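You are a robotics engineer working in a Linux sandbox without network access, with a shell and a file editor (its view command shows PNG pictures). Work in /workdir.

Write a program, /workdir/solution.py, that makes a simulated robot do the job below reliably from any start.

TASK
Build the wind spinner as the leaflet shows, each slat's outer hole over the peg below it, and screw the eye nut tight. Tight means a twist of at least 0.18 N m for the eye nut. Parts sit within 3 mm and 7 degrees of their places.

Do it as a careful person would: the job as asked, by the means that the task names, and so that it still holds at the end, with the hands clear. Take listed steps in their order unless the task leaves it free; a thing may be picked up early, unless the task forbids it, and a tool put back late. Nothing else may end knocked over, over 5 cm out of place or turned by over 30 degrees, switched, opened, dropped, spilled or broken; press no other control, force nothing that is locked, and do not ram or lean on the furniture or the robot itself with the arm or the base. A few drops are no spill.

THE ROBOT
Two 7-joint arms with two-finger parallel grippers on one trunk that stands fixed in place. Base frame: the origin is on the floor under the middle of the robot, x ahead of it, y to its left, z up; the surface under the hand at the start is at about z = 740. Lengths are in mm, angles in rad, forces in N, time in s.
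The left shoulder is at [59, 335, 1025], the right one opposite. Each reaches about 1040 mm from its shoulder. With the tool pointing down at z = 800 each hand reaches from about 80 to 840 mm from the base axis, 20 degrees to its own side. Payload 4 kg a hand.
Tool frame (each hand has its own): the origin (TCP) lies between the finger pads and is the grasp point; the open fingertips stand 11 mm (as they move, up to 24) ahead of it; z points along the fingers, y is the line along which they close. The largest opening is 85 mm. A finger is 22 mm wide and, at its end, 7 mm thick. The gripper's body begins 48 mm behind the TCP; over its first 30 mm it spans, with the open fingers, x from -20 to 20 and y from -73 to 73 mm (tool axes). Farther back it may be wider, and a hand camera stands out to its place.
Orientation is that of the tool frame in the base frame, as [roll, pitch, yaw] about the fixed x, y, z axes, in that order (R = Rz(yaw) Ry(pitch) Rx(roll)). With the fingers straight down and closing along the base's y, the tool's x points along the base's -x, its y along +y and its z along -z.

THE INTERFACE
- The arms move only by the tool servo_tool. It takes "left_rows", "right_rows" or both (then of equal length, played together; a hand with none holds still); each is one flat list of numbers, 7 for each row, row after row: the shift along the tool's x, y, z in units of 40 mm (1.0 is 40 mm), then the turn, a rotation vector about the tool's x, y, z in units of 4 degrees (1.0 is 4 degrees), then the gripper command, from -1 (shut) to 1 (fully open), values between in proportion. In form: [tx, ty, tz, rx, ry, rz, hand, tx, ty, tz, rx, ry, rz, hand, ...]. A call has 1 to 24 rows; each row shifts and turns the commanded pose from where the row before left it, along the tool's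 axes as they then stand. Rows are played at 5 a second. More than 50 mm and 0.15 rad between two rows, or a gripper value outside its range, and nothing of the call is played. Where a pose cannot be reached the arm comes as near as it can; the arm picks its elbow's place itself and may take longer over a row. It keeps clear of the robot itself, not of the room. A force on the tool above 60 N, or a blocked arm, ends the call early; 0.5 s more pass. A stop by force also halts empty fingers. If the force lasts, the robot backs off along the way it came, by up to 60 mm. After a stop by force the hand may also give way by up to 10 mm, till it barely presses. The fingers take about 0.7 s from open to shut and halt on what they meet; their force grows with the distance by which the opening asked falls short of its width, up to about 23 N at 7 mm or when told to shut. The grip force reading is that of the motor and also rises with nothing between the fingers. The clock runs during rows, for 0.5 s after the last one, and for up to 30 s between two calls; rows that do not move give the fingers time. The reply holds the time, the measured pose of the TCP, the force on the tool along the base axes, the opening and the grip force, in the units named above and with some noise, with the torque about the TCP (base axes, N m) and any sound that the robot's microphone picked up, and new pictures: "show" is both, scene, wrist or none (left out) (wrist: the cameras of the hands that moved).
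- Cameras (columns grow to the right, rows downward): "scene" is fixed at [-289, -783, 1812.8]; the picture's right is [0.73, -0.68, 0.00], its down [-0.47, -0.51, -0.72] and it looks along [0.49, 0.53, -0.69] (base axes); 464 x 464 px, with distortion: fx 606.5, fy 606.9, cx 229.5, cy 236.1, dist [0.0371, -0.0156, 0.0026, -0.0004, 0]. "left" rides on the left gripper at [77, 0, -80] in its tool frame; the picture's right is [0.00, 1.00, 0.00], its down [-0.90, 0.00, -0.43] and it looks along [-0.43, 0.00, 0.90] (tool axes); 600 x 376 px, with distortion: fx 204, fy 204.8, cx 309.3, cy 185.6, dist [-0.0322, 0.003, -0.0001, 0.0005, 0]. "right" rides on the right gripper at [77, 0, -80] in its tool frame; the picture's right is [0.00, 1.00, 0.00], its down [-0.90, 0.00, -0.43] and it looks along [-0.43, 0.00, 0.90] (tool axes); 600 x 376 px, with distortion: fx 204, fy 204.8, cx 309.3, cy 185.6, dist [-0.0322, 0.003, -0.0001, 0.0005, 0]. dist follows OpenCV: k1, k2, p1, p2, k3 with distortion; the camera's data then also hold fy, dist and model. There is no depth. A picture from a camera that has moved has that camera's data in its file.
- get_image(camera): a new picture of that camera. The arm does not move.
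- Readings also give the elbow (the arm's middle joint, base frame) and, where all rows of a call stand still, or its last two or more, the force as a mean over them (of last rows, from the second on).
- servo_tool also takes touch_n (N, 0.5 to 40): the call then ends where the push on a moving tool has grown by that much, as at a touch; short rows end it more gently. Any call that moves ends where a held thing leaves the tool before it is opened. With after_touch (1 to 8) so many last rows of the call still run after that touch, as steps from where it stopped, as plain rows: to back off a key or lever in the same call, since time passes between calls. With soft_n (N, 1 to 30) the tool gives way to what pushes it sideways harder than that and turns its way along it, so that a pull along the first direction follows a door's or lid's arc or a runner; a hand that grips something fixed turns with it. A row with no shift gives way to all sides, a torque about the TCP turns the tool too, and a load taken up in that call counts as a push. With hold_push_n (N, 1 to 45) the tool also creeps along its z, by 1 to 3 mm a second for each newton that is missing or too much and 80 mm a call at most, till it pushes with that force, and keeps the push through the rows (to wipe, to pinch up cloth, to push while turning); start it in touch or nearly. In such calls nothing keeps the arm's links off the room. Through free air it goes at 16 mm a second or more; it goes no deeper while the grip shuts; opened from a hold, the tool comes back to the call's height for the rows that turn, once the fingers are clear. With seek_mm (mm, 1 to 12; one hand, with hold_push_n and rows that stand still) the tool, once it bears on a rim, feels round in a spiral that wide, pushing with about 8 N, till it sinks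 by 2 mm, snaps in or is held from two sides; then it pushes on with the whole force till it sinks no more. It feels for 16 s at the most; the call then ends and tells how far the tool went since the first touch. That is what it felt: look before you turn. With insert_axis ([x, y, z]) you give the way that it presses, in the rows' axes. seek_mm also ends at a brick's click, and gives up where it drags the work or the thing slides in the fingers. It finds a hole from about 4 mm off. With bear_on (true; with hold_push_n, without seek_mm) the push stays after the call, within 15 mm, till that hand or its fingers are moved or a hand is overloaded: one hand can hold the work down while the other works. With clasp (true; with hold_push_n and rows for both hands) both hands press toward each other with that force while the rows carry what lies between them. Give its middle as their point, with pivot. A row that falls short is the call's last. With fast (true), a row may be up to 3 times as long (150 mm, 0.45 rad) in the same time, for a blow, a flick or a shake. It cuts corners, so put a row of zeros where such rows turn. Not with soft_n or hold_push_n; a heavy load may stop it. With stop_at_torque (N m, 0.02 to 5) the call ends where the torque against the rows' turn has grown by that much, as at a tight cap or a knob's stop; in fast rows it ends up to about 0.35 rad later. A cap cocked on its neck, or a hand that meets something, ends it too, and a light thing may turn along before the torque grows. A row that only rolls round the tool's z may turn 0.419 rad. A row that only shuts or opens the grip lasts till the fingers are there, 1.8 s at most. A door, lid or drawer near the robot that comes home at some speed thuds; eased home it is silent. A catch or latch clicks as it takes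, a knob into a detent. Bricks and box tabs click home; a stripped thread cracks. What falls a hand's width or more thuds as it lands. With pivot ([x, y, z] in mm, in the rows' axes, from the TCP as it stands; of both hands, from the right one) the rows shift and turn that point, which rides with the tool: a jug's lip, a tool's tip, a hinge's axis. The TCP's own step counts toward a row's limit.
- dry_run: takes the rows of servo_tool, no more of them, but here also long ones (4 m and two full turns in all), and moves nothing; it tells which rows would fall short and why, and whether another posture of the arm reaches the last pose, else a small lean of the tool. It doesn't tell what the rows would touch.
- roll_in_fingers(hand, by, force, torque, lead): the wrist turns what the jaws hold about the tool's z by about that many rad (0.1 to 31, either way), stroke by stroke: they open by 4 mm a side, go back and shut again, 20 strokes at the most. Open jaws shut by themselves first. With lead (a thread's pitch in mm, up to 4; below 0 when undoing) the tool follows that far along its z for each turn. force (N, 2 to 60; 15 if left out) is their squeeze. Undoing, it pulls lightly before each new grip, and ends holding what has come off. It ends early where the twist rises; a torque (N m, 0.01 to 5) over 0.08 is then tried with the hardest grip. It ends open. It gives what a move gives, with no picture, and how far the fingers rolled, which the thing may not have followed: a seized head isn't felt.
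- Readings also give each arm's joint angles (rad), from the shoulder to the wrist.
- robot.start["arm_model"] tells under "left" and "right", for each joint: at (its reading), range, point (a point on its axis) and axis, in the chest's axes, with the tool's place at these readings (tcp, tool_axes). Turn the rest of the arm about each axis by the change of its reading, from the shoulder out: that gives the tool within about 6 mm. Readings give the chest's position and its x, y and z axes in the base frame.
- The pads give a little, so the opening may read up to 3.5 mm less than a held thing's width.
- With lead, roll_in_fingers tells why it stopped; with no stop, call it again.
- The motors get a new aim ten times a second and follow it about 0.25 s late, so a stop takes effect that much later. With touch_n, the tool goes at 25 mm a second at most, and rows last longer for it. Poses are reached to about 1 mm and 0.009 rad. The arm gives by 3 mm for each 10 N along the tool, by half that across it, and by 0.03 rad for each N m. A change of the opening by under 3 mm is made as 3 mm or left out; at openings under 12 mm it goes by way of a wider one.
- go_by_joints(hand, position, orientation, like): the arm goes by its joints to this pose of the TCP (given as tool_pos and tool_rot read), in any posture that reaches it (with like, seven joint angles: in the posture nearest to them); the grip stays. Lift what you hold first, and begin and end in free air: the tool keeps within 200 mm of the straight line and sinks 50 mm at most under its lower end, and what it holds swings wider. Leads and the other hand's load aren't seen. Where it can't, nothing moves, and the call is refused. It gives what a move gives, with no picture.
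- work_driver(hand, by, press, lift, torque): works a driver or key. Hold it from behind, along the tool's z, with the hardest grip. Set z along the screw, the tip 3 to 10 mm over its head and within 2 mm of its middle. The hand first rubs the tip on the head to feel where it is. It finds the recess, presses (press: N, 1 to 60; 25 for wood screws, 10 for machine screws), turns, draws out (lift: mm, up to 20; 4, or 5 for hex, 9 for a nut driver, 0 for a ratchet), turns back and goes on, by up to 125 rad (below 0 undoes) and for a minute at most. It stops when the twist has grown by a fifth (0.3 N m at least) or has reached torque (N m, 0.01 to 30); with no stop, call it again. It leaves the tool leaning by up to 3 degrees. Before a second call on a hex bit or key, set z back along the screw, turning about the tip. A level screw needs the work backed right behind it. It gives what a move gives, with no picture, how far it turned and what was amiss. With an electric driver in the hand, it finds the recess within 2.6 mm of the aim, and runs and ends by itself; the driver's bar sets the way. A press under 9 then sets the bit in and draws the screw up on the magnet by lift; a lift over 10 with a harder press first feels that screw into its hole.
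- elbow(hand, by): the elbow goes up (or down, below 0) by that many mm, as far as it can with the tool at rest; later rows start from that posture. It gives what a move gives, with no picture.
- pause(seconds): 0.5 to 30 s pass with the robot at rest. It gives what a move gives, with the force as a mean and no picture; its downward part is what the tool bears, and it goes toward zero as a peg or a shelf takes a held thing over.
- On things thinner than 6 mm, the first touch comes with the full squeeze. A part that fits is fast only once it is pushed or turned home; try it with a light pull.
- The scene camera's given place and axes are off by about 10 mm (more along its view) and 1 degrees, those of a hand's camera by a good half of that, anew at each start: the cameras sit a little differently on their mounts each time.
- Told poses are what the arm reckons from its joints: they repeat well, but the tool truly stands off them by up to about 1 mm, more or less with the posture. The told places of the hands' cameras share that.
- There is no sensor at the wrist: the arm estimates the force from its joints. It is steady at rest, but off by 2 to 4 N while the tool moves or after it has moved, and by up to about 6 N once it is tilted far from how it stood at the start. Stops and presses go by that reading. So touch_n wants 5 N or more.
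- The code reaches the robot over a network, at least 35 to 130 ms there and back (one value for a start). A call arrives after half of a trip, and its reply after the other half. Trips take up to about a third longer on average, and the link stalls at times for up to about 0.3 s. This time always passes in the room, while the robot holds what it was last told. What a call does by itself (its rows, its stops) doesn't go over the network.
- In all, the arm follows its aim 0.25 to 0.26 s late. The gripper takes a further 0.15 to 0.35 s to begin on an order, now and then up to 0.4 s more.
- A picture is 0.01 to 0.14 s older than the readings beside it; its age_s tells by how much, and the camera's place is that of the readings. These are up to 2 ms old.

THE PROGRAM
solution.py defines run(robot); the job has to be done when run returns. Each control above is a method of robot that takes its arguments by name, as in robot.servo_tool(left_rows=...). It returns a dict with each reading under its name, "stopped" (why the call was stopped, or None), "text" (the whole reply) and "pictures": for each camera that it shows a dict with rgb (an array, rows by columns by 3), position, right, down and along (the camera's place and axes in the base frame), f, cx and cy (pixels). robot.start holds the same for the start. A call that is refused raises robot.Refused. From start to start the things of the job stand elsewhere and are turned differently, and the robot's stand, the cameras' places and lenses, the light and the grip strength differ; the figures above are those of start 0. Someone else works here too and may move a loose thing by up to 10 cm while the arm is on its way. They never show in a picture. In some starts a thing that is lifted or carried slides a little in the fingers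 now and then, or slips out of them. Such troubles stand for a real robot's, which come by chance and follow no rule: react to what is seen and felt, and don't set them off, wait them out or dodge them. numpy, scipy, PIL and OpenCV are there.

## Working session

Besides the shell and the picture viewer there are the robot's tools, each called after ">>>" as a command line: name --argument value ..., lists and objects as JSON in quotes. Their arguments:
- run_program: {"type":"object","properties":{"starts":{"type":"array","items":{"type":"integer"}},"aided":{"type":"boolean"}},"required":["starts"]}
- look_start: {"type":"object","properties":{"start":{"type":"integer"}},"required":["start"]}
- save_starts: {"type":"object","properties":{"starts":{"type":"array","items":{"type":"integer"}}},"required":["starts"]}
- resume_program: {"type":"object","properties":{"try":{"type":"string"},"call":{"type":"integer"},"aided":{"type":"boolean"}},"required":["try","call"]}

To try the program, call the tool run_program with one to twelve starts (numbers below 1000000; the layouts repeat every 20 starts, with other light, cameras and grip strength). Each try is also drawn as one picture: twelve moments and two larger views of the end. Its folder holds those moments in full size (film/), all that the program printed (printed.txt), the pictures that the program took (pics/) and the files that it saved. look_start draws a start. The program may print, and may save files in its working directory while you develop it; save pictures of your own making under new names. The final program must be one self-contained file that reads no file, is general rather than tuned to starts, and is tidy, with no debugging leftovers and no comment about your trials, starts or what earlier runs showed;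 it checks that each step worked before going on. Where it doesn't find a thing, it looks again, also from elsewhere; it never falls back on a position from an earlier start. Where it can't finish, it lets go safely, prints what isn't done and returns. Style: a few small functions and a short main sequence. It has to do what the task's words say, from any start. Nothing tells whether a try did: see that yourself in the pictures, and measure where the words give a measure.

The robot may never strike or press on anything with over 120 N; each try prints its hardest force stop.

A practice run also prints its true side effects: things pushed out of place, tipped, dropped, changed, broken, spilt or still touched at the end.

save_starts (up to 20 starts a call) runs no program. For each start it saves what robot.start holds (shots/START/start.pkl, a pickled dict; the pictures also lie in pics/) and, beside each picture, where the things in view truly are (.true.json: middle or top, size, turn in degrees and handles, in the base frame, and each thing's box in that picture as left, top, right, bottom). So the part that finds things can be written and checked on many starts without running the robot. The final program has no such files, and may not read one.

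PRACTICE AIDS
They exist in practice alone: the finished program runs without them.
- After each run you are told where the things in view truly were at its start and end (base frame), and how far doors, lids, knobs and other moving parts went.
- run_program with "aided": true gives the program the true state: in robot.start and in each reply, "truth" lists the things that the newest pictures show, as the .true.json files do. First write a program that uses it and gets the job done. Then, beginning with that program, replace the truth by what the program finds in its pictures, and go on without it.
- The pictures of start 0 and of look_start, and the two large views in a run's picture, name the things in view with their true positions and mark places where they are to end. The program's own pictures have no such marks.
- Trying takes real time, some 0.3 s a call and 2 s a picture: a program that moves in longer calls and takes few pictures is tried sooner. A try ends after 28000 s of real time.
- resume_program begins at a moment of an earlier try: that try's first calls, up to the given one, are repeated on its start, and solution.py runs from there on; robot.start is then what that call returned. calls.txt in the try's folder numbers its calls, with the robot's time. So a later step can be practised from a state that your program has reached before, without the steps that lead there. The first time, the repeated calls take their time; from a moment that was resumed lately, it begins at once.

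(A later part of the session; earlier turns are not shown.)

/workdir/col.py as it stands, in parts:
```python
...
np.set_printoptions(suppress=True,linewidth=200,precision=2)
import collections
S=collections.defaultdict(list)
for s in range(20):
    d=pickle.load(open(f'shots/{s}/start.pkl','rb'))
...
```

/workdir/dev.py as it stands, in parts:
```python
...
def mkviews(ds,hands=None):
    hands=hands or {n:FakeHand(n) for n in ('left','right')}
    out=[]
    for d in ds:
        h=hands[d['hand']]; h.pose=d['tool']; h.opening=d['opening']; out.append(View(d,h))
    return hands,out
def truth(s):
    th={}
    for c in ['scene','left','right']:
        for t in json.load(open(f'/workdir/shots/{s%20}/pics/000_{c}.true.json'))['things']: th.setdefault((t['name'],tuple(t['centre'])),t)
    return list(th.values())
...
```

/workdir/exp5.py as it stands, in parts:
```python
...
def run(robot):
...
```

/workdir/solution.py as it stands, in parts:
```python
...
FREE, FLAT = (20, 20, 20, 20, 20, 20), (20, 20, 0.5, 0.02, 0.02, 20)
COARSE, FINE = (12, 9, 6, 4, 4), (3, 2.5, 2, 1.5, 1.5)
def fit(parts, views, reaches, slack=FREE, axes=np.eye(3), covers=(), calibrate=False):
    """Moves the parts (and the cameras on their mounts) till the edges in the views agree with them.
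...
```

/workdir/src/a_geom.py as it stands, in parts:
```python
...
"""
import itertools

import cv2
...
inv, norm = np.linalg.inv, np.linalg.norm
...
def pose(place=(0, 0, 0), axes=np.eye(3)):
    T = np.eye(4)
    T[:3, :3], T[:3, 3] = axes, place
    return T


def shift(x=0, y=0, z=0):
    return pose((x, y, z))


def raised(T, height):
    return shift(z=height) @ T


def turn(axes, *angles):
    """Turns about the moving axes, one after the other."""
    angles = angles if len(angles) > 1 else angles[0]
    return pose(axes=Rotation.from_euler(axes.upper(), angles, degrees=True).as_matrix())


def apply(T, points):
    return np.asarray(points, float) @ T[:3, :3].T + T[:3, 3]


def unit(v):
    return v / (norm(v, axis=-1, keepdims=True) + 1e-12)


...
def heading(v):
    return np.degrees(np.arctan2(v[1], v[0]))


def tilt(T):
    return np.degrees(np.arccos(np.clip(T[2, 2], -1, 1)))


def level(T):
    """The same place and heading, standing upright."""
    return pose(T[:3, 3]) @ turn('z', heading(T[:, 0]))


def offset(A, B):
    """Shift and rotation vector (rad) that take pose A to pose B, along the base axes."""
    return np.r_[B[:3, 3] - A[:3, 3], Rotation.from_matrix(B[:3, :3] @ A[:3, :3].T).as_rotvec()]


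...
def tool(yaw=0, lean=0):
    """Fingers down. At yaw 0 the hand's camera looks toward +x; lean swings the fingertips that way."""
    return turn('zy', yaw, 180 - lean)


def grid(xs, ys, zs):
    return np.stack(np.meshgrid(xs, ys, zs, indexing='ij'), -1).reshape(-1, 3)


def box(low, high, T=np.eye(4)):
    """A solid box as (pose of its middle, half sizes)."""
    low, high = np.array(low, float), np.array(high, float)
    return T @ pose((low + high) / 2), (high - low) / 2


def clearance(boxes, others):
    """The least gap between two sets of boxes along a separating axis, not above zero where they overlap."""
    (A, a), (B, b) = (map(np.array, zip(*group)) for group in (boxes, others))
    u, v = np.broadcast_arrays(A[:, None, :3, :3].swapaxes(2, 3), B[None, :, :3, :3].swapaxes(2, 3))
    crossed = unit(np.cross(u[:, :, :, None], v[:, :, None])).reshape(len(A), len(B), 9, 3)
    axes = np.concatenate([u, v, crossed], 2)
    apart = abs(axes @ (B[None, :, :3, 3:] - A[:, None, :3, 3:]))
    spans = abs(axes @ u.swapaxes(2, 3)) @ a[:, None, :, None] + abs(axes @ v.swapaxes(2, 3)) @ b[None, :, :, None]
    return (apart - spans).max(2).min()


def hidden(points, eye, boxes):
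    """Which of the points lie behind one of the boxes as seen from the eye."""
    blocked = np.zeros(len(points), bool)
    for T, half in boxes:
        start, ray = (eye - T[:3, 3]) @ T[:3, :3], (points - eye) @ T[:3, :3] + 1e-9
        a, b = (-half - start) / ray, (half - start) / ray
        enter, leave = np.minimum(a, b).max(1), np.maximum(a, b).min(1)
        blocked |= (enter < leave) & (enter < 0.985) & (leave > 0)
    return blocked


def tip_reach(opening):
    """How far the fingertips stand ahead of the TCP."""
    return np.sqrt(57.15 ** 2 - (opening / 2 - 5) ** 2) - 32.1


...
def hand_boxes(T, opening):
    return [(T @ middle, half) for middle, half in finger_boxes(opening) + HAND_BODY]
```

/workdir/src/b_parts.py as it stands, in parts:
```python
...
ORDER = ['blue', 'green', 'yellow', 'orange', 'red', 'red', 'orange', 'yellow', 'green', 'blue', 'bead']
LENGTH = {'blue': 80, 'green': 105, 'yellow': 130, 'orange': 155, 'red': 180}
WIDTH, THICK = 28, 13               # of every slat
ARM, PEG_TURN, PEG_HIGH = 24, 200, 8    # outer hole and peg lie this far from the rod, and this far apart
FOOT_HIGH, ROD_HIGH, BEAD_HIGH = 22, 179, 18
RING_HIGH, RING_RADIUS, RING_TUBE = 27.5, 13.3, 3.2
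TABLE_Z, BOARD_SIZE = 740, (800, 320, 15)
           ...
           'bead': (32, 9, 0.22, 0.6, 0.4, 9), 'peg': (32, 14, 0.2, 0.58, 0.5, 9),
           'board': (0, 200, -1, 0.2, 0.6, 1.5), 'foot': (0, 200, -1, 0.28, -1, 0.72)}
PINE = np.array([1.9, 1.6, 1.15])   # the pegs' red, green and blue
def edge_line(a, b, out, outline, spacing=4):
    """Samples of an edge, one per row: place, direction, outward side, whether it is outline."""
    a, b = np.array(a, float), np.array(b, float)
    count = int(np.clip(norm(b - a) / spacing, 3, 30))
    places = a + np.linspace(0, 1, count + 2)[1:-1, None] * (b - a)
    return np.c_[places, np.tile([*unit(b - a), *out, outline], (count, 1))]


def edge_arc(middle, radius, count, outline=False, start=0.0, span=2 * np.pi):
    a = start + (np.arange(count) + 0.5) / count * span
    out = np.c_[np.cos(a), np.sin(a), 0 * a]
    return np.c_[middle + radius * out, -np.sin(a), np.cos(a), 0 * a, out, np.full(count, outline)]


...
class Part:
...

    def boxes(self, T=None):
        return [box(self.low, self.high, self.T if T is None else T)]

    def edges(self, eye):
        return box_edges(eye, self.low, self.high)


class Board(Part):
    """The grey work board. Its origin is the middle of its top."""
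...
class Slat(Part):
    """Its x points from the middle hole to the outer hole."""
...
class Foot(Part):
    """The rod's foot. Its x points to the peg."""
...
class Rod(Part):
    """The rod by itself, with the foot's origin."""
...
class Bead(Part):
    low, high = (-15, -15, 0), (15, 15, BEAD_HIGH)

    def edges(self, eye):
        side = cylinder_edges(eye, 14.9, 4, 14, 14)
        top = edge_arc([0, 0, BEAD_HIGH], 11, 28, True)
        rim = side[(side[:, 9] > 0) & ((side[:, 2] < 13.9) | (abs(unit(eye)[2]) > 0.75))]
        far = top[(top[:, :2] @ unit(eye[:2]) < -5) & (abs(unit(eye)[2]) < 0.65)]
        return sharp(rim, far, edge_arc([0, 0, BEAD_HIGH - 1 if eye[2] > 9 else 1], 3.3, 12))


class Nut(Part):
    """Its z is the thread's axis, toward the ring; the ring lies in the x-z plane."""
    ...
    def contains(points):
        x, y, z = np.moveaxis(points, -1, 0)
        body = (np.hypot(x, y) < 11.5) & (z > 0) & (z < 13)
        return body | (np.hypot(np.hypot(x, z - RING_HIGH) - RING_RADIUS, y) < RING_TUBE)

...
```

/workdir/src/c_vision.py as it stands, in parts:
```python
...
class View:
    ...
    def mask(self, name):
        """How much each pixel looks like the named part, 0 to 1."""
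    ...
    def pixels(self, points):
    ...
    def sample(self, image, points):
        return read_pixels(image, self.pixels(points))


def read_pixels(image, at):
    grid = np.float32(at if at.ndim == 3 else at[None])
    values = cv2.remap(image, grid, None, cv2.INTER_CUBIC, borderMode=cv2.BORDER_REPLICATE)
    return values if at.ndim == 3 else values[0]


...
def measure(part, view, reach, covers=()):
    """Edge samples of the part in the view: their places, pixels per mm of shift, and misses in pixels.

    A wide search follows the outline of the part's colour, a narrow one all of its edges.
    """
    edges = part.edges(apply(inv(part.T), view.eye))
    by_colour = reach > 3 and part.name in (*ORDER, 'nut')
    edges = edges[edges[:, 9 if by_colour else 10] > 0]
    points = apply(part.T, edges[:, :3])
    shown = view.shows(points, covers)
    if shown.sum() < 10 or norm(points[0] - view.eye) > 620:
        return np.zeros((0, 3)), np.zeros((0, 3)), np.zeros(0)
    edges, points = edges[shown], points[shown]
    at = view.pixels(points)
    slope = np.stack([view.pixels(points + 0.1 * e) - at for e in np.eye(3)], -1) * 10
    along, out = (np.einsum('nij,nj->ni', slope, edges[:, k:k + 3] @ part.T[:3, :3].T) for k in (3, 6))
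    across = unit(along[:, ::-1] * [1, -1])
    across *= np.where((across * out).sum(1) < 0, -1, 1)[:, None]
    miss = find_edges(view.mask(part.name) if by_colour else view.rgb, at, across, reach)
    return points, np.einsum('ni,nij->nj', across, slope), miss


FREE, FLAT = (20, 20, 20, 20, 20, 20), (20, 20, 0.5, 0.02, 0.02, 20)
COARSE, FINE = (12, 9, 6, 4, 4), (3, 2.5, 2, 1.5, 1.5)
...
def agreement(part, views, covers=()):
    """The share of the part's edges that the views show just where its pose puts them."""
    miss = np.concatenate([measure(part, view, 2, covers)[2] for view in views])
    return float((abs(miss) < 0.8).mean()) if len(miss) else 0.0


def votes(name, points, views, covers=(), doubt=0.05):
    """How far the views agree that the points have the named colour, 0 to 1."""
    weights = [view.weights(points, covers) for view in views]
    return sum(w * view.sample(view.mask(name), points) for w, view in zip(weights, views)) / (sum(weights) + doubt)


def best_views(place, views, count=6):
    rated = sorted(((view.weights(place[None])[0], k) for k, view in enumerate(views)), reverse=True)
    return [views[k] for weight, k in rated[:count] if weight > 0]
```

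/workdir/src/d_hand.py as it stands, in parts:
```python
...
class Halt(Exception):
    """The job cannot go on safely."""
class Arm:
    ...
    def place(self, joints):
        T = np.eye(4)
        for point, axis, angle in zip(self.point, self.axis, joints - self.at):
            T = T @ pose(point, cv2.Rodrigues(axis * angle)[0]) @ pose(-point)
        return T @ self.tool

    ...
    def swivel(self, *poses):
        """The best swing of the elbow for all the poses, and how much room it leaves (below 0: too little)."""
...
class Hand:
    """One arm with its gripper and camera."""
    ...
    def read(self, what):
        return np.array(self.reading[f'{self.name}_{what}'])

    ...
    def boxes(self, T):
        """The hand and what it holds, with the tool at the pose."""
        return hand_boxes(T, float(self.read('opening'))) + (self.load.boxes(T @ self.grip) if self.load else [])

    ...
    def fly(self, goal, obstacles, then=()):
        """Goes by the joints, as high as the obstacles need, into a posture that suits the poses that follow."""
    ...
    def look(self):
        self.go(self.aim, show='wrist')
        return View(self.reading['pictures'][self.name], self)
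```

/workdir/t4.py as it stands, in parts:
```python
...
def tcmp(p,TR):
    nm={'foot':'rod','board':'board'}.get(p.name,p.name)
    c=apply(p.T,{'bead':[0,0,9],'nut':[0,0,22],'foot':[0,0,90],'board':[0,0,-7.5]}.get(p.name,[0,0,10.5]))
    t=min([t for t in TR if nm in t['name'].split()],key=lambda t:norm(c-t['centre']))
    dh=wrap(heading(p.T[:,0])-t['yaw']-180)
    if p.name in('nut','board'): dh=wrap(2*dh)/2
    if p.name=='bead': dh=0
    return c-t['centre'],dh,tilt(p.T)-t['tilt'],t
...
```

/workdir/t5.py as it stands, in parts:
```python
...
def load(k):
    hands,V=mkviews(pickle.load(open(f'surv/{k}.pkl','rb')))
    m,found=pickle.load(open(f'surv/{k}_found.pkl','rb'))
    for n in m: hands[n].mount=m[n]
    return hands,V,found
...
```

View /workdir/my/z.png

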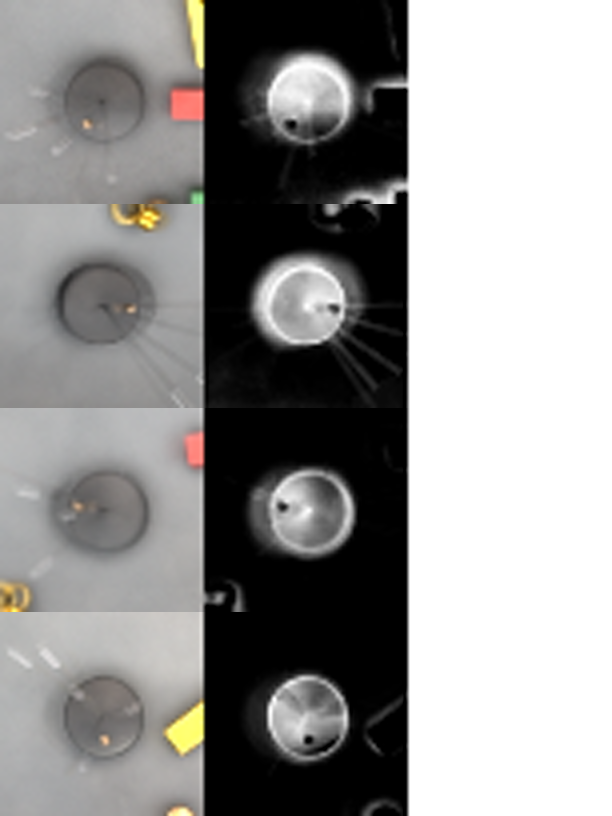

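```bash
cd /workdir && python - <<'E'
p='src/a_geom.py'; s=open(p).read()
s=s.replace("import itertools\n","import collections\nimport itertools\n")
s=s.replace('''def clearance(boxes, others):''','''def disc_boxes(radius, height, T):
    corner = np.array([0.98, 0.39, 0]) * radius
    return [box(-corner, corner + [0, 0, height], T @ turn('z', angle)) for angle in (0, 45, 90, 135)]


def grown(boxes, margin):
    return [(T, half + margin) for T, half in boxes]


def clearance(boxes, others):''')
s+='''

Grasp = collections.namedtuple('Grasp', 'pose width')       # the tool's pose in the part's frame


def pinch(T, width, lean=0):
    """A grasp along the y of T with the fingertips down to its origin."""
    return Grasp(T @ shift(z=11 * abs(np.sin(np.radians(lean)))) @ tool(0, lean) @ shift(z=-tip_reach(width)), width)
'''
open(p,'w').write(s)

p='src/b_parts.py'; s=open(p).read()
s=s.replace('''    def boxes(self, T=None):
        return [box(self.low, self.high, self.T if T is None else T)]
''','''    def boxes(self):
        return [box(self.low, self.high, self.T)]

    def at(self, T):
        return type(self)(self.name, T)
''')
s=s.replace('''    def edges(self, eye):
        z = THICK - 0.5''','''    def boxes(self):
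        return super().boxes() + [box(self.peg - [3, 3, 0], self.peg + [3, 3, PEG_HIGH], self.T)]

    def proper_grasps(self):
        """By the sides at the middle hole, leaning so that the rod passes the hand."""
        return [pinch(turn('z', end) @ shift(-2, 0, 1.5), WIDTH, 30) for end in (0, 180)]

    def other_grasps(self):
        places = [along for along in (0, 20, -20, 45, -45, 70, -70) if abs(along) < self.length / 2 - 15]
        grasps = [pinch(shift(z=THICK / 2) @ turn('xz', roll, end) @ shift(along, 0, -4),
                        THICK if roll % 180 else WIDTH, lean)
                  for roll, end, along, lean in itertools.product(range(0, 360, 90), (0, 180), places, (0, 30, -30))]
        return grasps + [pinch(pose(self.peg + [0, 0, up]) @ turn('z', yaw), 6)
                         for yaw in range(0, 360, 90) for up in (1.5, 3)]

    def edges(self, eye):
        z = THICK - 0.5''')
s=s.replace('''    def boxes(self, T=None):
        return [box((-40, -17, 0), (40, 17, FOOT_HIGH - 2), self.T @ turn('z', angle)) for angle in (0, 45, 90, 135)]
''','''    def boxes(self):
        return disc_boxes(40, FOOT_HIGH - 2, self.T)
''')
s=s.replace('''    low, high = (-15, -15, 0), (15, 15, BEAD_HIGH)
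''','''    def boxes(self):
        return disc_boxes(15, BEAD_HIGH, self.T)

    def proper_grasps(self):
        return [pinch(turn('z', yaw) @ shift(z=2.5), 30) for yaw in range(0, 360, 30)]

    def other_grasps(self):
        ways = [(turn('zy', yaw, side) @ shift(z=-6), lean) for yaw in range(0, 360, 30)
                for side, lean in ((0, 0), (0, 30), (0, -30), (90, 0), (-90, 0))]
        return [pinch(shift(z=BEAD_HIGH / 2) @ T, 30, lean) for T, lean in ways]
''')
s=s.replace('''    def boxes(self, T=None):
        T = self.T if T is None else T
        return [box((-11, -11, 0), (11, 11, 13), T), box((-16, -3, 13), (16, 3, 44), T)]
''','''    def boxes(self):
        ring = [box((-16, -3, 18), (16, 3, 44), self.T), box((-11, -3, 13), (11, 3, 18), self.T)]
        return disc_boxes(11.8, 13, self.T) + ring

    def proper_grasps(self):
        return [pinch(turn('z', yaw) @ shift(z=16), 2 * RING_TUBE) for yaw in (0, 180)]

    def other_grasps(self):
        """By the ring's faces from above, or by the body from the side."""
        grasps = [pinch(turn('z', yaw) @ shift(z=23), 2 * RING_TUBE, lean) for yaw in (0, 180) for lean in (0, 25, -25)]
        for side, yaw, (slant, z) in itertools.product((90, -90), (0, 180), ((75, 1.5), (90, 3), (110, 1), (130, -3))):
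            grasps.append(pinch(shift(z=z) @ turn('zyz', side, slant, yaw) @ shift(z=-8), 23.5))
        return grasps
''')
s=s.replace("'foot': (0, 200, -1, 0.28, -1, 0.72)","'foot': (0, 200, -1, 0.28, -1, 0.78)")
open(p,'w').write(s)

p='src/d_hand.py'; s=open(p).read()
s=s.replace("(self.load.boxes(T @ self.grip) if self.load else [])","(self.load.at(T @ self.grip).boxes() if self.load else [])")
open(p,'w').write(s)
E
cat > src/e_find.py <<'E'


# ---------------------------------------------------------------- finding the parts

class TopView:
    """What a set of views shows on a level plane."""
    CELL = 4
    XS, YS = np.arange(120, 840, CELL), np.arange(-720, 720, CELL)

    def __init__(self, views, z, covers=()):
        self.views, self.covers, self.points = views, covers, grid(self.XS, self.YS, z)
        self.shape = len(self.XS), len(self.YS)
        self.pixels = [view.pixels(self.points).reshape(*self.shape, 2) for view in views]
        weights = np.array([view.weights(self.points, covers).reshape(self.shape) for view in views])
        self.weights = weights / (weights.sum(0) + 0.05)
        self.allowed = np.ones(self.shape, bool)

    def within(self, boxes, margin):
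        inside = np.zeros(len(self.points), bool)
        for T, half in boxes:
            inside |= (abs((self.points - T[:3, 3]) @ T[:3, :3]) < half + [margin, margin, 30]).all(1)
        return inside.reshape(self.shape)

    def patches(self, name, length, width, headings, least, count=1):
        """The poses of the best patches of that colour: rectangles, or discs if square. They score 1 at most."""
        seen = sum(w * read_pixels(view.mask(name), at) for w, view, at in zip(self.weights, self.views, self.pixels))
        reach = int(np.hypot(length, width) / 2 + 14) // self.CELL
        cells = grid(*[np.arange(-reach, reach + 1) * self.CELL] * 2, 0)
        scores = []
        for angle in headings:
            x, y, _ = abs(apply(turn('z', -angle), cells)).T
            out = np.hypot(x, y) - width / 2 if length == width else np.maximum(x - length / 2, y - width / 2)
            inside, around = out < 0, (out > 3) & (out < 12)
            kernel = (inside / inside.sum() - around / around.sum()).reshape(2 * reach + 1, -1)
            scores.append((cv2.filter2D(seen * self.allowed, -1, kernel) * self.allowed).ravel())
        angles, scores, found = np.array(headings)[np.argmax(scores, 0)], np.max(scores, 0), []
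        while len(found) < count and scores.max() > least:
            cell = scores.argmax()
            found.append(pose(self.points[cell]) @ turn('z', angles[cell]))
            scores[norm(self.points - self.points[cell], axis=1) < max(length / 4, 25) / (1 + (count > 5))] = 0
        return found

    def best_fit(self, guesses, reaches=COARSE + FINE, slack=FREE, enough=0.85):
        """Fits one guess after the other, and returns the part that agrees best with the views."""
        best, most = None, 0.45
        for part in guesses:
            views = best_views(part.T[:3, 3], self.views)
            fit([part], views, reaches, slack, covers=self.covers)
            score = agreement(part, views, self.covers)
            if score > most:
                best, most = part, score
            if score > enough:
                break
        return best


def orient(slat, views):
    """Turns the slat's model end for end or face for face, to where the views show the peg and the outer hole."""
    def evidence(T):
        total = 0
        for view in views:
            eye = apply(inv(T), view.eye)
            face = THICK if eye[2] > THICK / 2 else 0
            spots = apply(T, [slat.peg + [0, 0, 6], [ARM, 0, face], [ARM / 2, 0, face]])
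            weights = view.weights(spots, slat.at(T).boxes()[:1])
            peg, hole, paint = view.sample(view.rgb, spots).clip(0.01)
            bare, seen = (colour / colour.sum() - paint / paint.sum() for colour in (PINE, peg))
            total += weights[0] * (np.clip(seen @ bare / (bare @ bare), 0, 1) * np.clip(peg[0] - 0.6, 0, 1) - 0.3)
            total += weights[1] * abs(unit(eye)[2]) ** 2 * (0.8 - hole.max() / paint.max())
        return total
    flips = [np.eye(4)] + [shift(z=THICK / 2) @ turn(axis, 180) @ shift(z=-THICK / 2) for axis in 'xyz']
    slat.T = max((slat.T @ flip for flip in flips), key=evidence)


def slat_guesses(name, top, count):
    return [Slat(name, T @ shift(z=-THICK / 2)) for T in top.patches(name, LENGTH[name], WIDTH, range(0, 180, 6), 0.25, count)]


def find_slat(name, top):
    rolls = [shift(z=THICK / 2 - sink) @ turn('x', roll) @ shift(z=-THICK / 2)
             for roll, sink in ((0, 0), (0, 15), (35, 10), (-35, 10), (90, 0))]
    slat = top.best_fit(guess.at(guess.T @ roll) for guess in slat_guesses(name, top, 3) for roll in rolls)
    if slat:
        orient(slat, best_views(slat.T[:3, 3], top.views))
    return slat


def find_bead(name, top):
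    ways = [np.eye(4), shift(z=-15)] + [turn('zx', angle, 90) @ shift(y=6) for angle in range(0, 180, 30)]
    guesses = (Bead(name, T @ way @ shift(z=-BEAD_HIGH / 2))
               for T in top.patches(name, 30, 30, [0], 0.2, 3) for way in ways)
    return top.best_fit(guesses, COARSE[2:] + FINE, enough=0.65)


def find_nut(name, top):
    return top.best_fit((nut_near(T[:3, 3], top) for T in top.patches(name, 28, 28, [0], 0.12, 3)), (), enough=0.55)


def nut_near(place, top):
    """Tries the nut's shape in all the ways it can lie against the votes in the space around the place."""
    views, steps = best_views(place, top.views), np.arange(-45, 46, 3)
    space = grid(steps, steps, steps)
    filled = votes('nut', place + space, views, top.covers).reshape([len(steps)] * 3)
    solid, shifts = space[Nut.contains(space / 2)] / 2, space[(abs(space) <= 15).all(1)]
    guesses = []
    for angle, lean in itertools.product(range(0, 360, 20), (0, 107, 132)):
        lying = turn('zx', angle, lean) @ shift(z=-18)
        cells = np.round((apply(lying, solid[::23])[None] + shifts[:, None] + 45) / 3).astype(int).clip(0, 30)
        scores = filled[tuple(np.moveaxis(cells, 2, 0))].mean(1)
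        guesses.append(Nut('nut', pose(place + shifts[scores.argmax()]) @ lying))

    def overlap(nut):
        total = 0
        for view in views:
            at = np.unique(view.pixels(apply(nut.T, solid)).round() @ [1, 1j])
            total += (read_pixels(view.mask('nut'), np.c_[at.real, at.imag]) - 0.35).sum() * norm(view.eye - place)
        return total
    guesses = sorted(guesses, key=overlap)[-5:]
    for nut in guesses:
        fit([nut], views, COARSE[2:] + FINE, covers=top.covers)
    return max(guesses, key=overlap)


def find_foot(views, board):
    top = TopView(views, board.T[2, 3] + 19)
    top.allowed = top.within(board.boxes(), 0)
    guesses = (Foot('foot', raised(T, -19)) for T in top.patches('foot', 80, 80, [0], 0.1, 30))
    foot = top.best_fit(guesses, COARSE[2:] + FINE, FLAT, enough=0.72)
    if foot:
        views = best_views(foot.T[:3, 3], views)
        around = edge_arc([0, 0, FOOT_HIGH + PEG_HIGH - 2], ARM, 120)[:, :3]
        seen = np.maximum(votes('peg', apply(foot.T, around), views) - 0.2, 0)
        foot.T = foot.T @ turn('z', heading(seen @ around))
        fit([foot], views, FINE, FLAT)
        return foot if seen.any() else None


def find_board(views):
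    """Finds the board, and on the way learns from the slats how the cameras sit on their mounts."""
    top = TopView(views, TABLE_Z + BOARD_SIZE[2] + 9)
    places = top.patches('board', *BOARD_SIZE[:2], np.arange(-105, -74, 1.5), 0.1)
    slats = []
    for name in ORDER[:-1]:
        top.allowed = ~top.within(boxes_of(slats), 5)
        slats += slat_guesses(name, top, 1)
    fit(slats, views, COARSE + FINE, calibrate=True)
    slats = [slat for slat in slats if agreement(slat, views) > 0.6]
    if len(slats) < 5 or not places:
        return None
    for slat in slats:
        orient(slat, best_views(slat.T[:3, 3], views))
    fit(slats, views, FINE[2:], calibrate=True)
    board = Board('board', raised(places[0], np.median([slat.T[2, 3] for slat in slats]) - places[0][2, 3]))
    fit([board], views, COARSE + FINE, (20, 20, 0.01, 0.01, 0.01, 5))
    return board


def lay_flat(part, views, heights, covers):
    """Sets the model flat on one of the surfaces if the views agree with that as well."""
    for z in heights:
        if tilt(part.T) < 12 and abs(part.T[2, 3] - z) < 4:
            flat = part.at(raised(level(part.T), z - part.T[2, 3]))
            fit([flat], views, FINE, (20, 20, 0.01, 0.01, 0.01, 20), covers=covers)
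            if agreement(flat, views, covers) > agreement(part, views, covers) - 0.15:
                part.T = flat.T
E
cat >> src/b_parts.py <<'E'


def boxes_of(parts):
    return [solid for part in parts for solid in part.boxes()]
E
cat > src/f_bench.py <<'E'


# ---------------------------------------------------------------- the bench

# place, yaw, lean and roll of the left hand for a look around; the right hand mirrors them
LOOKS = [(330, 250, 1000, 0, -25, 0), (400, 200, 1060, 10, -5, 20), (430, 260, 1000, 60, -25, -15),
         (430, 330, 995, 110, -10, -15), (470, 250, 1000, 175, -25, 0), (380, 220, 995, 215, 5, 15),
         (400, 120, 1000, 260, -20, 0)]
VANTAGES = [(0, 0), (20, 130), (30, -130)]      # shifts of those looks, to look again from elsewhere
HOVER = 70                                      # a hand looks at a part from this far back


class Bench:
    """The hands, and what is known of the things before them."""

    def __init__(self, robot):
        self.hands = [Hand(robot, name) for name in ('left', 'right')]
        self.board = self.foot = self.rod = None
        self.loose, self.stack = [], []

    def other(self, hand):
        return self.hands[hand is self.hands[0]]

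    def needed(self):
        return [*ORDER, 'nut'][len(self.stack):]

    def spinner(self):
        return [self.foot, self.rod, *self.stack]

    def leaflet(self):
        """It leans back from behind the board."""
        if not self.board:
            return box((650, -400, 0), (1000, 400, 1010))
        back = self.board.T @ shift(0, BOARD_SIZE[1] / 2 + 3, -BOARD_SIZE[2]) @ turn('x', -27)
        return box((-232, 0, 0), (232, 120, 302), back)

    def covers(self):
        return [*self.board.boxes(), self.leaflet(), *boxes_of(self.spinner())]

    def obstacles(self, part):
        """All that a hand must miss on its way to the part."""
        table = box((0, -1000, 0), (1100, 1000, self.board.T[2, 3] - BOARD_SIZE[2]))
        others = boxes_of(other for other in self.loose if other is not part)
        return [table, *grown(self.board.boxes(), [2, 2, 0]), *self.covers()[1:], *grown(others, 2)]

    def seat(self):
        """Where the next part belongs. A slat's outer hole goes over the peg below."""
        below = self.stack[-1] if self.stack else self.foot
        high = self.foot.T[2, 3] + FOOT_HIGH + sum(BEAD_HIGH if p.name == 'bead' else THICK for p in self.stack)
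        return pose([*self.rod.T[:2, 3], high]) @ turn('z', heading(below.T[:, 0]) + PEG_TURN * bool(self.stack))

    def travel(self, hand, goal, *then):
        """Takes the hand to the pose, high over everything on the table."""
        airspace = [box((0, -1000, 0), (1100, 1000, TABLE_Z + BOARD_SIZE[2] + ROD_HIGH + 3)), self.leaflet()]
        other = self.other(hand)
        return hand.fly(goal, airspace + other.boxes(other.aim), then)

    def park(self, hand):
        rest = shift(380, hand.side * 520, 1060) @ tool(hand.side * 120)
        if norm(offset(hand.aim, rest)[:3]) > 10 and not self.travel(hand, rest):
            raise Halt(f'the {hand.name} hand cannot get out of the way')

    def look_around(self, dx, dy):
        views = []
        for hand in self.hands:
            self.park(self.other(hand))
            hand.gap, s = 85, hand.side
            for x, y, z, yaw, lean, roll in LOOKS:
                if self.travel(hand, shift(x + dx, s * (y + dy), z) @ tool(s * yaw, lean) @ turn('x', s * roll)):
                    views.append(hand.look())
        return views

    def survey(self):
        """Finds everything anew, looking from further places until the next part is among it."""
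        views = []
        for vantage in VANTAGES:
            views += self.look_around(*vantage)
            if self.find_all(views) and len(self.loose) == len(self.needed()):
                return
        if not self.find_all(views) or self.needed()[0] not in [part.name for part in self.loose]:
            raise Halt(f'the spinner or the next part ({self.needed()[0]}) is not to be seen')

    def find_all(self, views):
        self.board = self.board or find_board(views)
        if not (self.board and self.find_spinner(views)):
            return False
        z = self.board.T[2, 3]
        for hand in self.hands:
            hand.ground = apply(self.board.T, grid(range(-390, 391, 8), range(-150, 151, 8), 0))
        top, self.loose = TopView(views, z + 9, self.covers()), []
        for name in self.needed():
            top.allowed = ~top.within(boxes_of(self.loose), 5)
            part = {'bead': find_bead, 'nut': find_nut}.get(name, find_slat)(name, top)
            if part:
                lay_flat(part, best_views(part.T[:3, 3], views), (z, z - BOARD_SIZE[2]), top.covers)
                self.loose.append(part)
        return True

    def find_spinner(self, views):
        """Finds the foot, or follows the spinner by its top slat."""
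        if not self.stack:
            self.foot = find_foot(views, self.board)
            self.rod = self.foot and Rod('rod', self.foot.T)
            return bool(self.foot)
        old = self.stack[:len(ORDER) - 1][-1]
        if self.follow(views):
            return True
        new = find_slat(old.name, TopView(views, old.T[2, 3] + 9))
        if new and abs(new.T[2, 3] - old.T[2, 3]) < 4 and tilt(new.T) < 12:
            self.move_spinner(old.T, new.T)
            return self.follow(views)

    def move_spinner(self, old, new):
        motion = raised(level(new), old[2, 3] - new[2, 3]) @ inv(level(old))
        for part in self.spinner():
            part.T = motion @ part.T

    def follow(self, views, covers=()):
        """Measures the spinner's top part and the rod's end. Tells whether they are about where they were."""
        old = self.stack[-1] if self.stack else self.foot
        views, new = best_views(old.T[:3, 3], views), old.at(old.T)
        covers = [*covers, *self.rod.boxes()]
        fit([new], views, COARSE[2:] + FINE, (5, 5, 1, 0.02, 0.02, 5), covers=covers)
        if agreement(new, views, covers) < 0.5:
            return False
        self.move_spinner(old.T, new.T)
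        self.rod.T = raised(new.T, self.foot.T[2, 3] - new.T[2, 3])
        fit([self.rod], views, (5, 4) + FINE, (1, 1, 0.01, 0.01, 0.01, 0.01), covers=covers[:-1] + boxes_of(self.stack))
        return True

    def access(self, hand, part, T, grasp):
        """Rates how well the hand gets at the part if that lies at T: the rating and the opening, or None."""
        at = T @ grasp.pose
        if at[2, 2] > -0.55 or at[1, 3] * hand.side < -250:
            return None
        way = [at @ shift(z=-back) for back in (0, 20, 45, HOVER)]
        way += [raised(start, up) for start in (at, way[-1]) for up in (40, 80, 120, 160)]
        room = hand.arm.swivel(at, way[3], way[-1])[1]
        for spare in (8, 5, 3) if room > 0 else ():
            opening = grasp.width + 2 * spare
            boxes = [solid for T in way for solid in hand_boxes(T, opening)] + hand_boxes(at, grasp.width)
            if clearance(boxes, self.obstacles(part)) > 0.3:
                air = min(clearance(boxes, [self.leaflet(), *boxes_of(self.stack[1:] or [self.rod])]), 20)
                return room + spare / 4 + air / 20 + at[1, 3] * hand.side / 500 - at[2, 2], opening
E
cat > t9.py <<'E'
from dev import *
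from t4 import tcmp
class FakeRobot:
    def __init__(s,k): s.start=pickle.load(open(f'shots/{k}/start.pkl','rb'))
def bench_of(k):
    b=Bench(FakeRobot(k)); m,found=pickle.load(open(f'surv/{k}_found.pkl','rb'))
    mk=lambda n,T:{'board':Board,'foot':Foot,'bead':Bead,'nut':Nut}.get(n,Slat)(n,T)
    P=[mk(*f) for f in found]; b.board,b.foot,b.loose=P[0],P[1],P[2:]; b.rod=Rod('rod',b.foot.T); return b
if __name__=='__main__':
  for k in map(int,sys.argv[1:]):
    hands,V=mkviews(pickle.load(open(f'surv/{k}.pkl','rb'))); TR=truth(k)
    b=Bench(FakeRobot(k)); b.hands=list(hands.values()); t=time.time(); ok=b.find_all(V)
    print(k,ok,'t',round(time.time()-t),'n',len(b.loose),'z',round(b.board.T[2,3],1))
    for p in [b.board,b.foot]+b.loose:
        d,dh,dt,tt=tcmp(p,TR); ag=agreement(p,best_views(p.T[:3,3],V),b.covers() if p in b.loose else ())
        if norm(d)>2.5 or abs(dh)>2 or abs(dt)>3 or ag<0.55: print('   ',p.name,d,round(dh,1),round(dt,1),'tilt',tt['tilt'],'ag',round(ag,2))
    pickle.dump((dict((n,h.mount) for n,h in hands.items()),[(p.name,p.T) for p in [b.board,b.foot]+b.loose]),open(f'surv/{k}_found.pkl','wb'))
E
cat > par.sh <<'E'
#!/bin/bash
OMP_NUM_THREADS=1 python $1 0 1 2 3 4 5 6 7 8 9 > my/o1.txt 2>&1 &
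OMP_NUM_THREADS=1 python $1 10 11 12 13 14 15 16 17 18 19 > my/o2.txt 2>&1
wait; cat my/o1.txt my/o2.txt | sed 's/np.float64//g'
E
chmod +x par.sh; ./par.sh t9.py
```

```text
0 True t 33 n 12 z 754.6
1 True t 27 n 12 z 754.2
2 True t 25 n 12 z 753.6
3 True t 24 n 12 z 754.1
    nut [-0.45  1.35 -0.95] 2.0 -0.6 tilt 133 ag 0.84
4 True t 28 n 12 z 754.3
5 True t 25 n 12 z 753.6
6 True t 28 n 12 z 754.2
    nut [ 0.69  0.21 -0.97] -2.1 -1.8 tilt 107 ag 0.74
7 True t 27 n 12 z 754.1
8 True t 32 n 12 z 754.4
    board [  0.78 -13.49  -0.15] -0.0 0.0 tilt 0 ag 0.64
9 True t 27 n 12 z 754.4
10 True t 31 n 12 z 753.7
    nut [-0.37  1.04 -2.44] -2.1 0.2 tilt 107 ag 0.68
11 True t 33 n 12 z 754.2
12 True t 25 n 12 z 754.3
    nut [-0.43  0.04 -0.99] -2.5 -2.4 tilt 107 ag 0.65
13 True t 35 n 12 z 754.3
14 True t 25 n 12 z 753.9
15 True t 25 n 12 z 754.5
    nut [-1.05  0.51 -1.72] -2.2 -0.1 tilt 132 ag 0.79
16 True t 28 n 12 z 754.4
    blue [-0.24  0.81 -2.82] -0.1 -0.4 tilt 18 ag 0.98
17 True t 28 n 12 z 754.0
    nut [-0.98  0.21 -0.41] 3.7 0.9 tilt 107 ag 0.72
18 True t 32 n 12 z 754.2
    nut [-0.22  1.65 -2.53] -1.9 -0.4 tilt 107 ag 0.72
19 True t 30 n 12 z 754.7
```

```bash
cd /workdir && OMP_NUM_THREADS=1 python - <<'E'
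from t5 import *
import cProfile,pstats
from t9 import *
k=8
hands,V,found=load(k); board=Board('board',found[0][1])
top=TopView(V,764); print([T[:3,3] for T in top.patches('board', *BOARD_SIZE[:2], np.arange(-105, -74, 1.5), 0.1)],board.T[:3,3],[t['centre'] for t in truth(k) if 'board' in t['name']])
top=TopView(V,754.5); print([T[:3,3] for T in top.patches('board', *BOARD_SIZE[:2], np.arange(-105, -74, 1.5), 0.1)])
rgb=sum(w[...,None]*read_pixels(v.rgb,at) for w,v,at in zip(top.weights,V,top.pixels))
seen=sum(w*read_pixels(v.mask('board'),at) for w,v,at in zip(top.weights,V,top.pixels))
im=np.vstack([(np.clip(rgb/2,0,1)**0.8*255)[...,::-1],np.repeat(seen.clip(0,1)[...,None]*255,3,2)]).astype(np.uint8)
cv2.imwrite('my/z.png',cv2.resize(im,None,fx=2.5,fy=2.5,interpolation=cv2.INTER_CUBIC))
hands,V=mkviews(pickle.load(open(f'surv/{k}.pkl','rb')))
b=Bench(FakeRobot(k)); b.hands=list(hands.values())
cProfile.run('b.find_all(V)','my/prof'); pstats.Stats('my/prof').sort_stats('cumtime').print_stats(18)
E
```

```text
[array([392.,  64., 764.])] [386.78  56.51 754.35] [[386.0, 70.0, 747.0]]
[array([388. ,  68. , 754.5])]
Fri Dec 25 20:02:44 2026    my/prof

         9765927 function calls (9765913 primitive calls) in 54.684 seconds

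   Ordered by: cumulative time
   List reduced from 278 to 18 due to restriction <18>

   ncalls  tottime  percall  cumtime  percall filename:lineno(function)
        1    0.000    0.000   54.684   54.684 {built-in method builtins.exec}
        1    0.000    0.000   54.683   54.683 <string>:1(<module>)
        1    0.001    0.001   54.683   54.683 <string>:931(find_all)
     4878    0.821    0.000   28.334    0.006 <string>:448(measure)
       53    0.410    0.008   28.327    0.534 <string>:474(fit)
        1    0.002    0.002   19.250   19.250 <string>:821(find_board)
       10    0.001    0.000   17.537    1.754 <string>:762(find_slat)
       13    0.001    0.000   17.032    1.310 <string>:726(best_fit)
     6334    0.302    0.000   16.230    0.003 <string>:410(shows)
     6334    5.887    0.001   13.660    0.002 <string>:106(hidden)
     4258    0.096    0.000   13.543    0.003 <string>:267(edges)
     4398    1.575    0.000   11.902    0.003 <string>:181(box_edges)
     1456    0.152    0.000   11.302    0.008 <string>:415(weights)
        3    0.024    0.008   10.305    3.435 <string>:693(__init__)
   417443    9.903    0.000    9.903    0.000 {method 'reduce' of 'numpy.ufunc' objects}
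       24    0.554    0.023    9.313    0.388 <string>:707(patches)
       20    0.002    0.000    7.365    0.368 <string>:758(slat_guesses)
    35837    1.168    0.000    6.128    0.000 <string>:167(edge_line)
```

View /workdir/my/z.png

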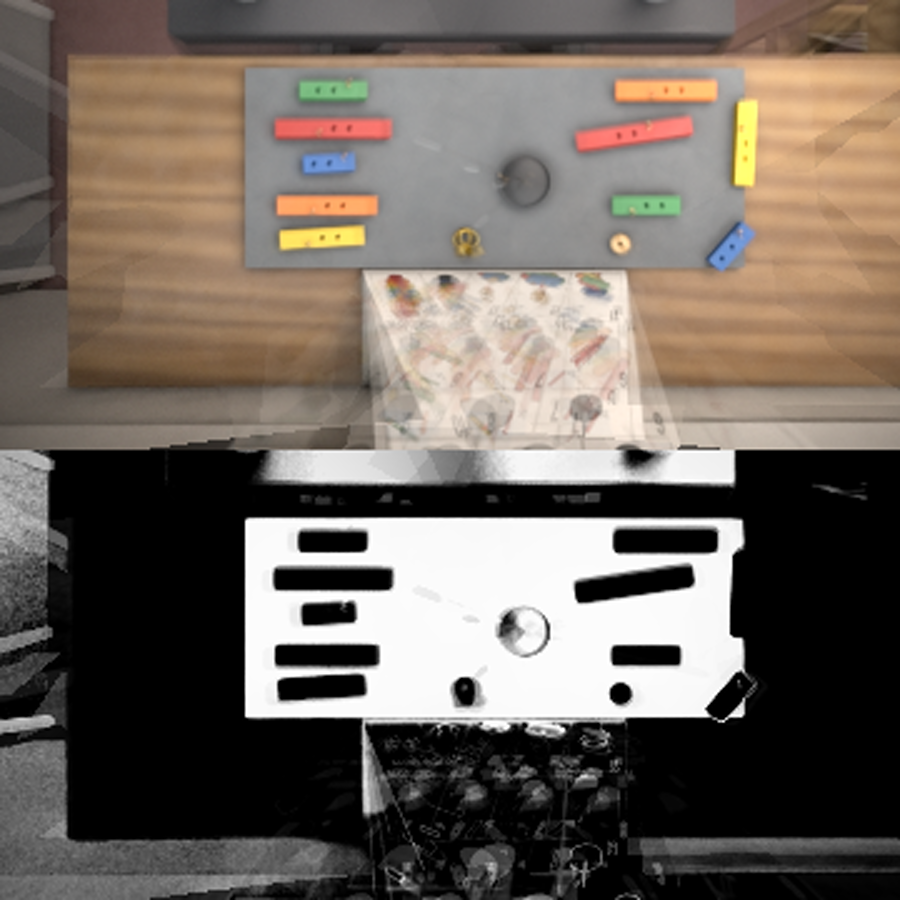

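```bash
cd /workdir && python - <<'E'
p='src/e_find.py'; s=open(p).read()
s=s.replace('''    places = top.patches('board', *BOARD_SIZE[:2], np.arange(-105, -74, 1.5), 0.1)
    slats = []''','''    slats = []''')
s=s.replace("if len(slats) < 5 or not places:","if len(slats) < 5:")
s=s.replace('''    board = Board('board', raised(places[0], np.median([slat.T[2, 3] for slat in slats]) - places[0][2, 3]))
    fit([board], views, COARSE + FINE, (20, 20, 0.01, 0.01, 0.01, 5))
    return board
''','''    top = TopView(views, np.median([slat.T[2, 3] for slat in slats]))
    for T in top.patches('board', *BOARD_SIZE[:2], np.arange(-105, -74, 1.5), 0.1):
        board = Board('board', T)
        fit([board], views, COARSE[2:] + FINE, FLAT, covers=grown(boxes_of(slats), 4))
        return board
''')
s=s.replace("fit([flat], views, FINE, (20, 20, 0.01, 0.01, 0.01, 20), covers=covers)","fit([flat], views, FINE, FLAT, covers=covers)")
open(p,'w').write(s)
p='src/c_vision.py'; s=open(p).read()
s=s.replace("(20, 20, 0.5, 0.02, 0.02, 20)","(20, 20, 0.01, 0.01, 0.01, 20)")
s=s.replace('''    edges = part.edges(apply(inv(part.T), view.eye))
''','''    edges = part.edges(apply(inv(part.T), view.eye))
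''')
open(p,'w').write(s)
p='src/a_geom.py'; s=open(p).read()
s=s.replace('''        start, ray = (eye - T[:3, 3]) @ T[:3, :3], (points - eye) @ T[:3, :3] + 1e-9
        a, b = (-half - start) / ray, (half - start) / ray
        enter, leave = np.minimum(a, b).max(1), np.maximum(a, b).min(1)
''','''        start, ray = (eye - T[:3, 3]) @ T[:3, :3], T[:3, :3].T @ (points - eye).T + 1e-9
        a, b = (-half - start)[:, None] / ray, (half - start)[:, None] / ray
        enter, leave = np.minimum(a, b).max(0), np.maximum(a, b).min(0)
''')
open(p,'w').write(s)
p='src/b_parts.py'; s=open(p).read()
s=s.replace('''    places = a + np.linspace(0, 1, count + 2)[1:-1, None] * (b - a)
    return np.c_[places, np.tile([*unit(b - a), *out, outline], (count, 1))]''','''    samples = np.full((count, 10), [*a, *unit(b - a), *out, outline])
    samples[:, :3] += np.arange(1, count + 1)[:, None] / (count + 1) * (b - a)
    return samples''')
open(p,'w').write(s)
E
cat > t10.py <<'E'
from t9 import *
def goals(b,name):
    S=b.seat()
    return [S] if name in LENGTH else [S@turn('z',a) for a in range(0,360,30)]
for k in map(int,sys.argv[1:]):
    b=bench_of(k); out=f'{k}: '; t=time.time()
    for name in ORDER+['nut']:
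        opts=[]
        for p in [p for p in b.loose if p.name==name]:
            for h in b.hands:
                for g in p.proper_grasps():
                    a=b.access(h,p,p.T,g)
                    if a:
                        c=next((c for c in (b.access(h,p,S,g) for S in goals(b,name)) if c),None)
                        if c:
                            lift=clearance(boxes_of(p.at(raised(p.T,u)) for u in range(10,200,10)),boxes_of(b.spinner()))
                            opts.append((a[0]+c[0],len(opts),p,h.name[0],a[1]-g.width,c[1]-g.width,lift))
        if opts:
            sc,_,p,hn,o1,o2,lift=max(opts); out+=f'{name[0]}{hn.upper()}'+(f'({o1:.0f},{o2:.0f})' if min(o1,o2)<16 else '')+(f'[lift {lift:.0f}]' if lift<8 else '')+' '
        else:
            p=[p for p in b.loose if p.name==name][0]
            n=sum(1 for h in b.hands for g in p.other_grasps() if b.access(h,p,p.T,g))
            lift=clearance(boxes_of(p.at(raised(p.T,u)) for u in range(10,200,10)),boxes_of(b.spinner()))
            out+=f'<{name} t{tilt(p.T):.0f} other {n} lift {lift:.0f}> '
        p.T=b.seat(); b.loose.remove(p); b.stack.append(p)
    print(out,round(time.time()-t))
E
./par.sh t9.py | grep -v nut; ./par.sh t10.py
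```

```text
0 True t 22 n 12 z 754.6
1 True t 18 n 12 z 754.2
2 True t 23 n 12 z 753.6
3 True t 22 n 12 z 754.1
4 True t 31 n 12 z 754.3
5 True t 22 n 12 z 753.6
6 True t 24 n 12 z 754.2
7 True t 24 n 12 z 754.1
8 True t 26 n 12 z 754.4
9 True t 26 n 12 z 754.4
10 True t 21 n 12 z 753.7
11 True t 26 n 12 z 754.2
12 True t 23 n 12 z 754.3
13 True t 31 n 12 z 754.3
14 True t 24 n 12 z 753.9
15 True t 21 n 12 z 754.5
16 True t 24 n 12 z 754.4
    blue [-0.24  0.81 -2.83] -0.1 -0.4 tilt 18 ag 0.98
17 True t 23 n 12 z 754.0
18 True t 29 n 12 z 754.2
19 True t 24 n 12 z 754.7
0: bR gL yR oL rR rL <orange t0 other 21 lift 328> <yellow t0 other 58 lift 78> <green t0 other 6 lift 196> <blue t0 other 8 lift 232> bL <nut t104 other 0 lift 6>  10
1: bR gR yL oR rR rL oL yR gL <blue t0 other 4 lift 348> bL <nut t104 other 8 lift 41>  5
2: bR(10,16) gR yL oR rL rR oL yR gL <blue t157 other 0 lift 321> bL <nut t104 other 10 lift 51>  4
3: bL gL yL oL rL <red t0 other 14 lift 127> <orange t0 other 10 lift 96> <yellow t0 other 8 lift -10> <green t0 other 36 lift 239> bR bL <nut t132 other 4 lift 90>  9
4: bR gR yR oR rR rL oL yL gL <blue t23 other 20 lift 203> bL <nut t107 other 0 lift 12>  4
5: bR gR yR oR rR rL oL <yellow t0 other 4 lift 341> gL bR <bead t0 other 31 lift 130> <nut t106 other 0 lift -6>  5
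6: bR gR yR oL rR rL oR yL gL bL(6,16) <bead t0 other 34 lift 180> <nut t105 other 0 lift 5>  5
7: bL gR yL oL rL rR oR yR <green t0 other 16 lift 284> bR bL <nut t106 other 2 lift 39>  4
8: bL gL yR oR rR <red t0 other 44 lift 25> <orange t0 other 10 lift 102> yL gR bR bL <nut t106 other 0 lift 31>  6
9: bR gR yL oR rR rL oL yR gL bL bL <nut t133 other 2 lift 70>  4
10: bR gL yL oL rL rR oR yR gR <blue t0 other 8 lift 304> bL <nut t107 other 2 lift 18>  6
11: bL gL yL oR <red t0 other 43 lift 27> rR <orange t0 other 8 lift 69> yR gL bR bL <nut t104 other 0 lift 26>  7
12: bL gR yL oL(10,16) rL rR oR yR <green t0 other 11 lift 38> <blue t0 other 32 lift 257> bL <nut t105 other 12 lift 99>  5
13: bL gL yL oL rL rL[lift -9] oR yR gR bR bL <nut t106 other 10 lift 91>  3
14: bL gL yR oL rL rR oR yL gR bR bL <nut t106 other 2 lift 25>  4
15: bR gL yL oL rL rR oR yR gR bL bL <nut t132 other 2 lift 61>  3
16: bR gL yR oL rR rL oR <yellow t35 other 0 lift 311> gR <blue t18 other 4 lift 193> bL <nut t105 other 0 lift 18>  4
17: bR gL yL oR rR rL oL yR gR bL bL <nut t108 other 12 lift 112>  3
18: bR gR yR oR rR rL oL yL <green t0 other 26 lift 118> bL bL <nut t107 other 6 lift 130>  5
19: bL gR yL oL rR <red t0 other 50 lift 143> oR yR <green t32 other 0 lift 230> bR bL <nut t104 other 11 lift 53>  5
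```

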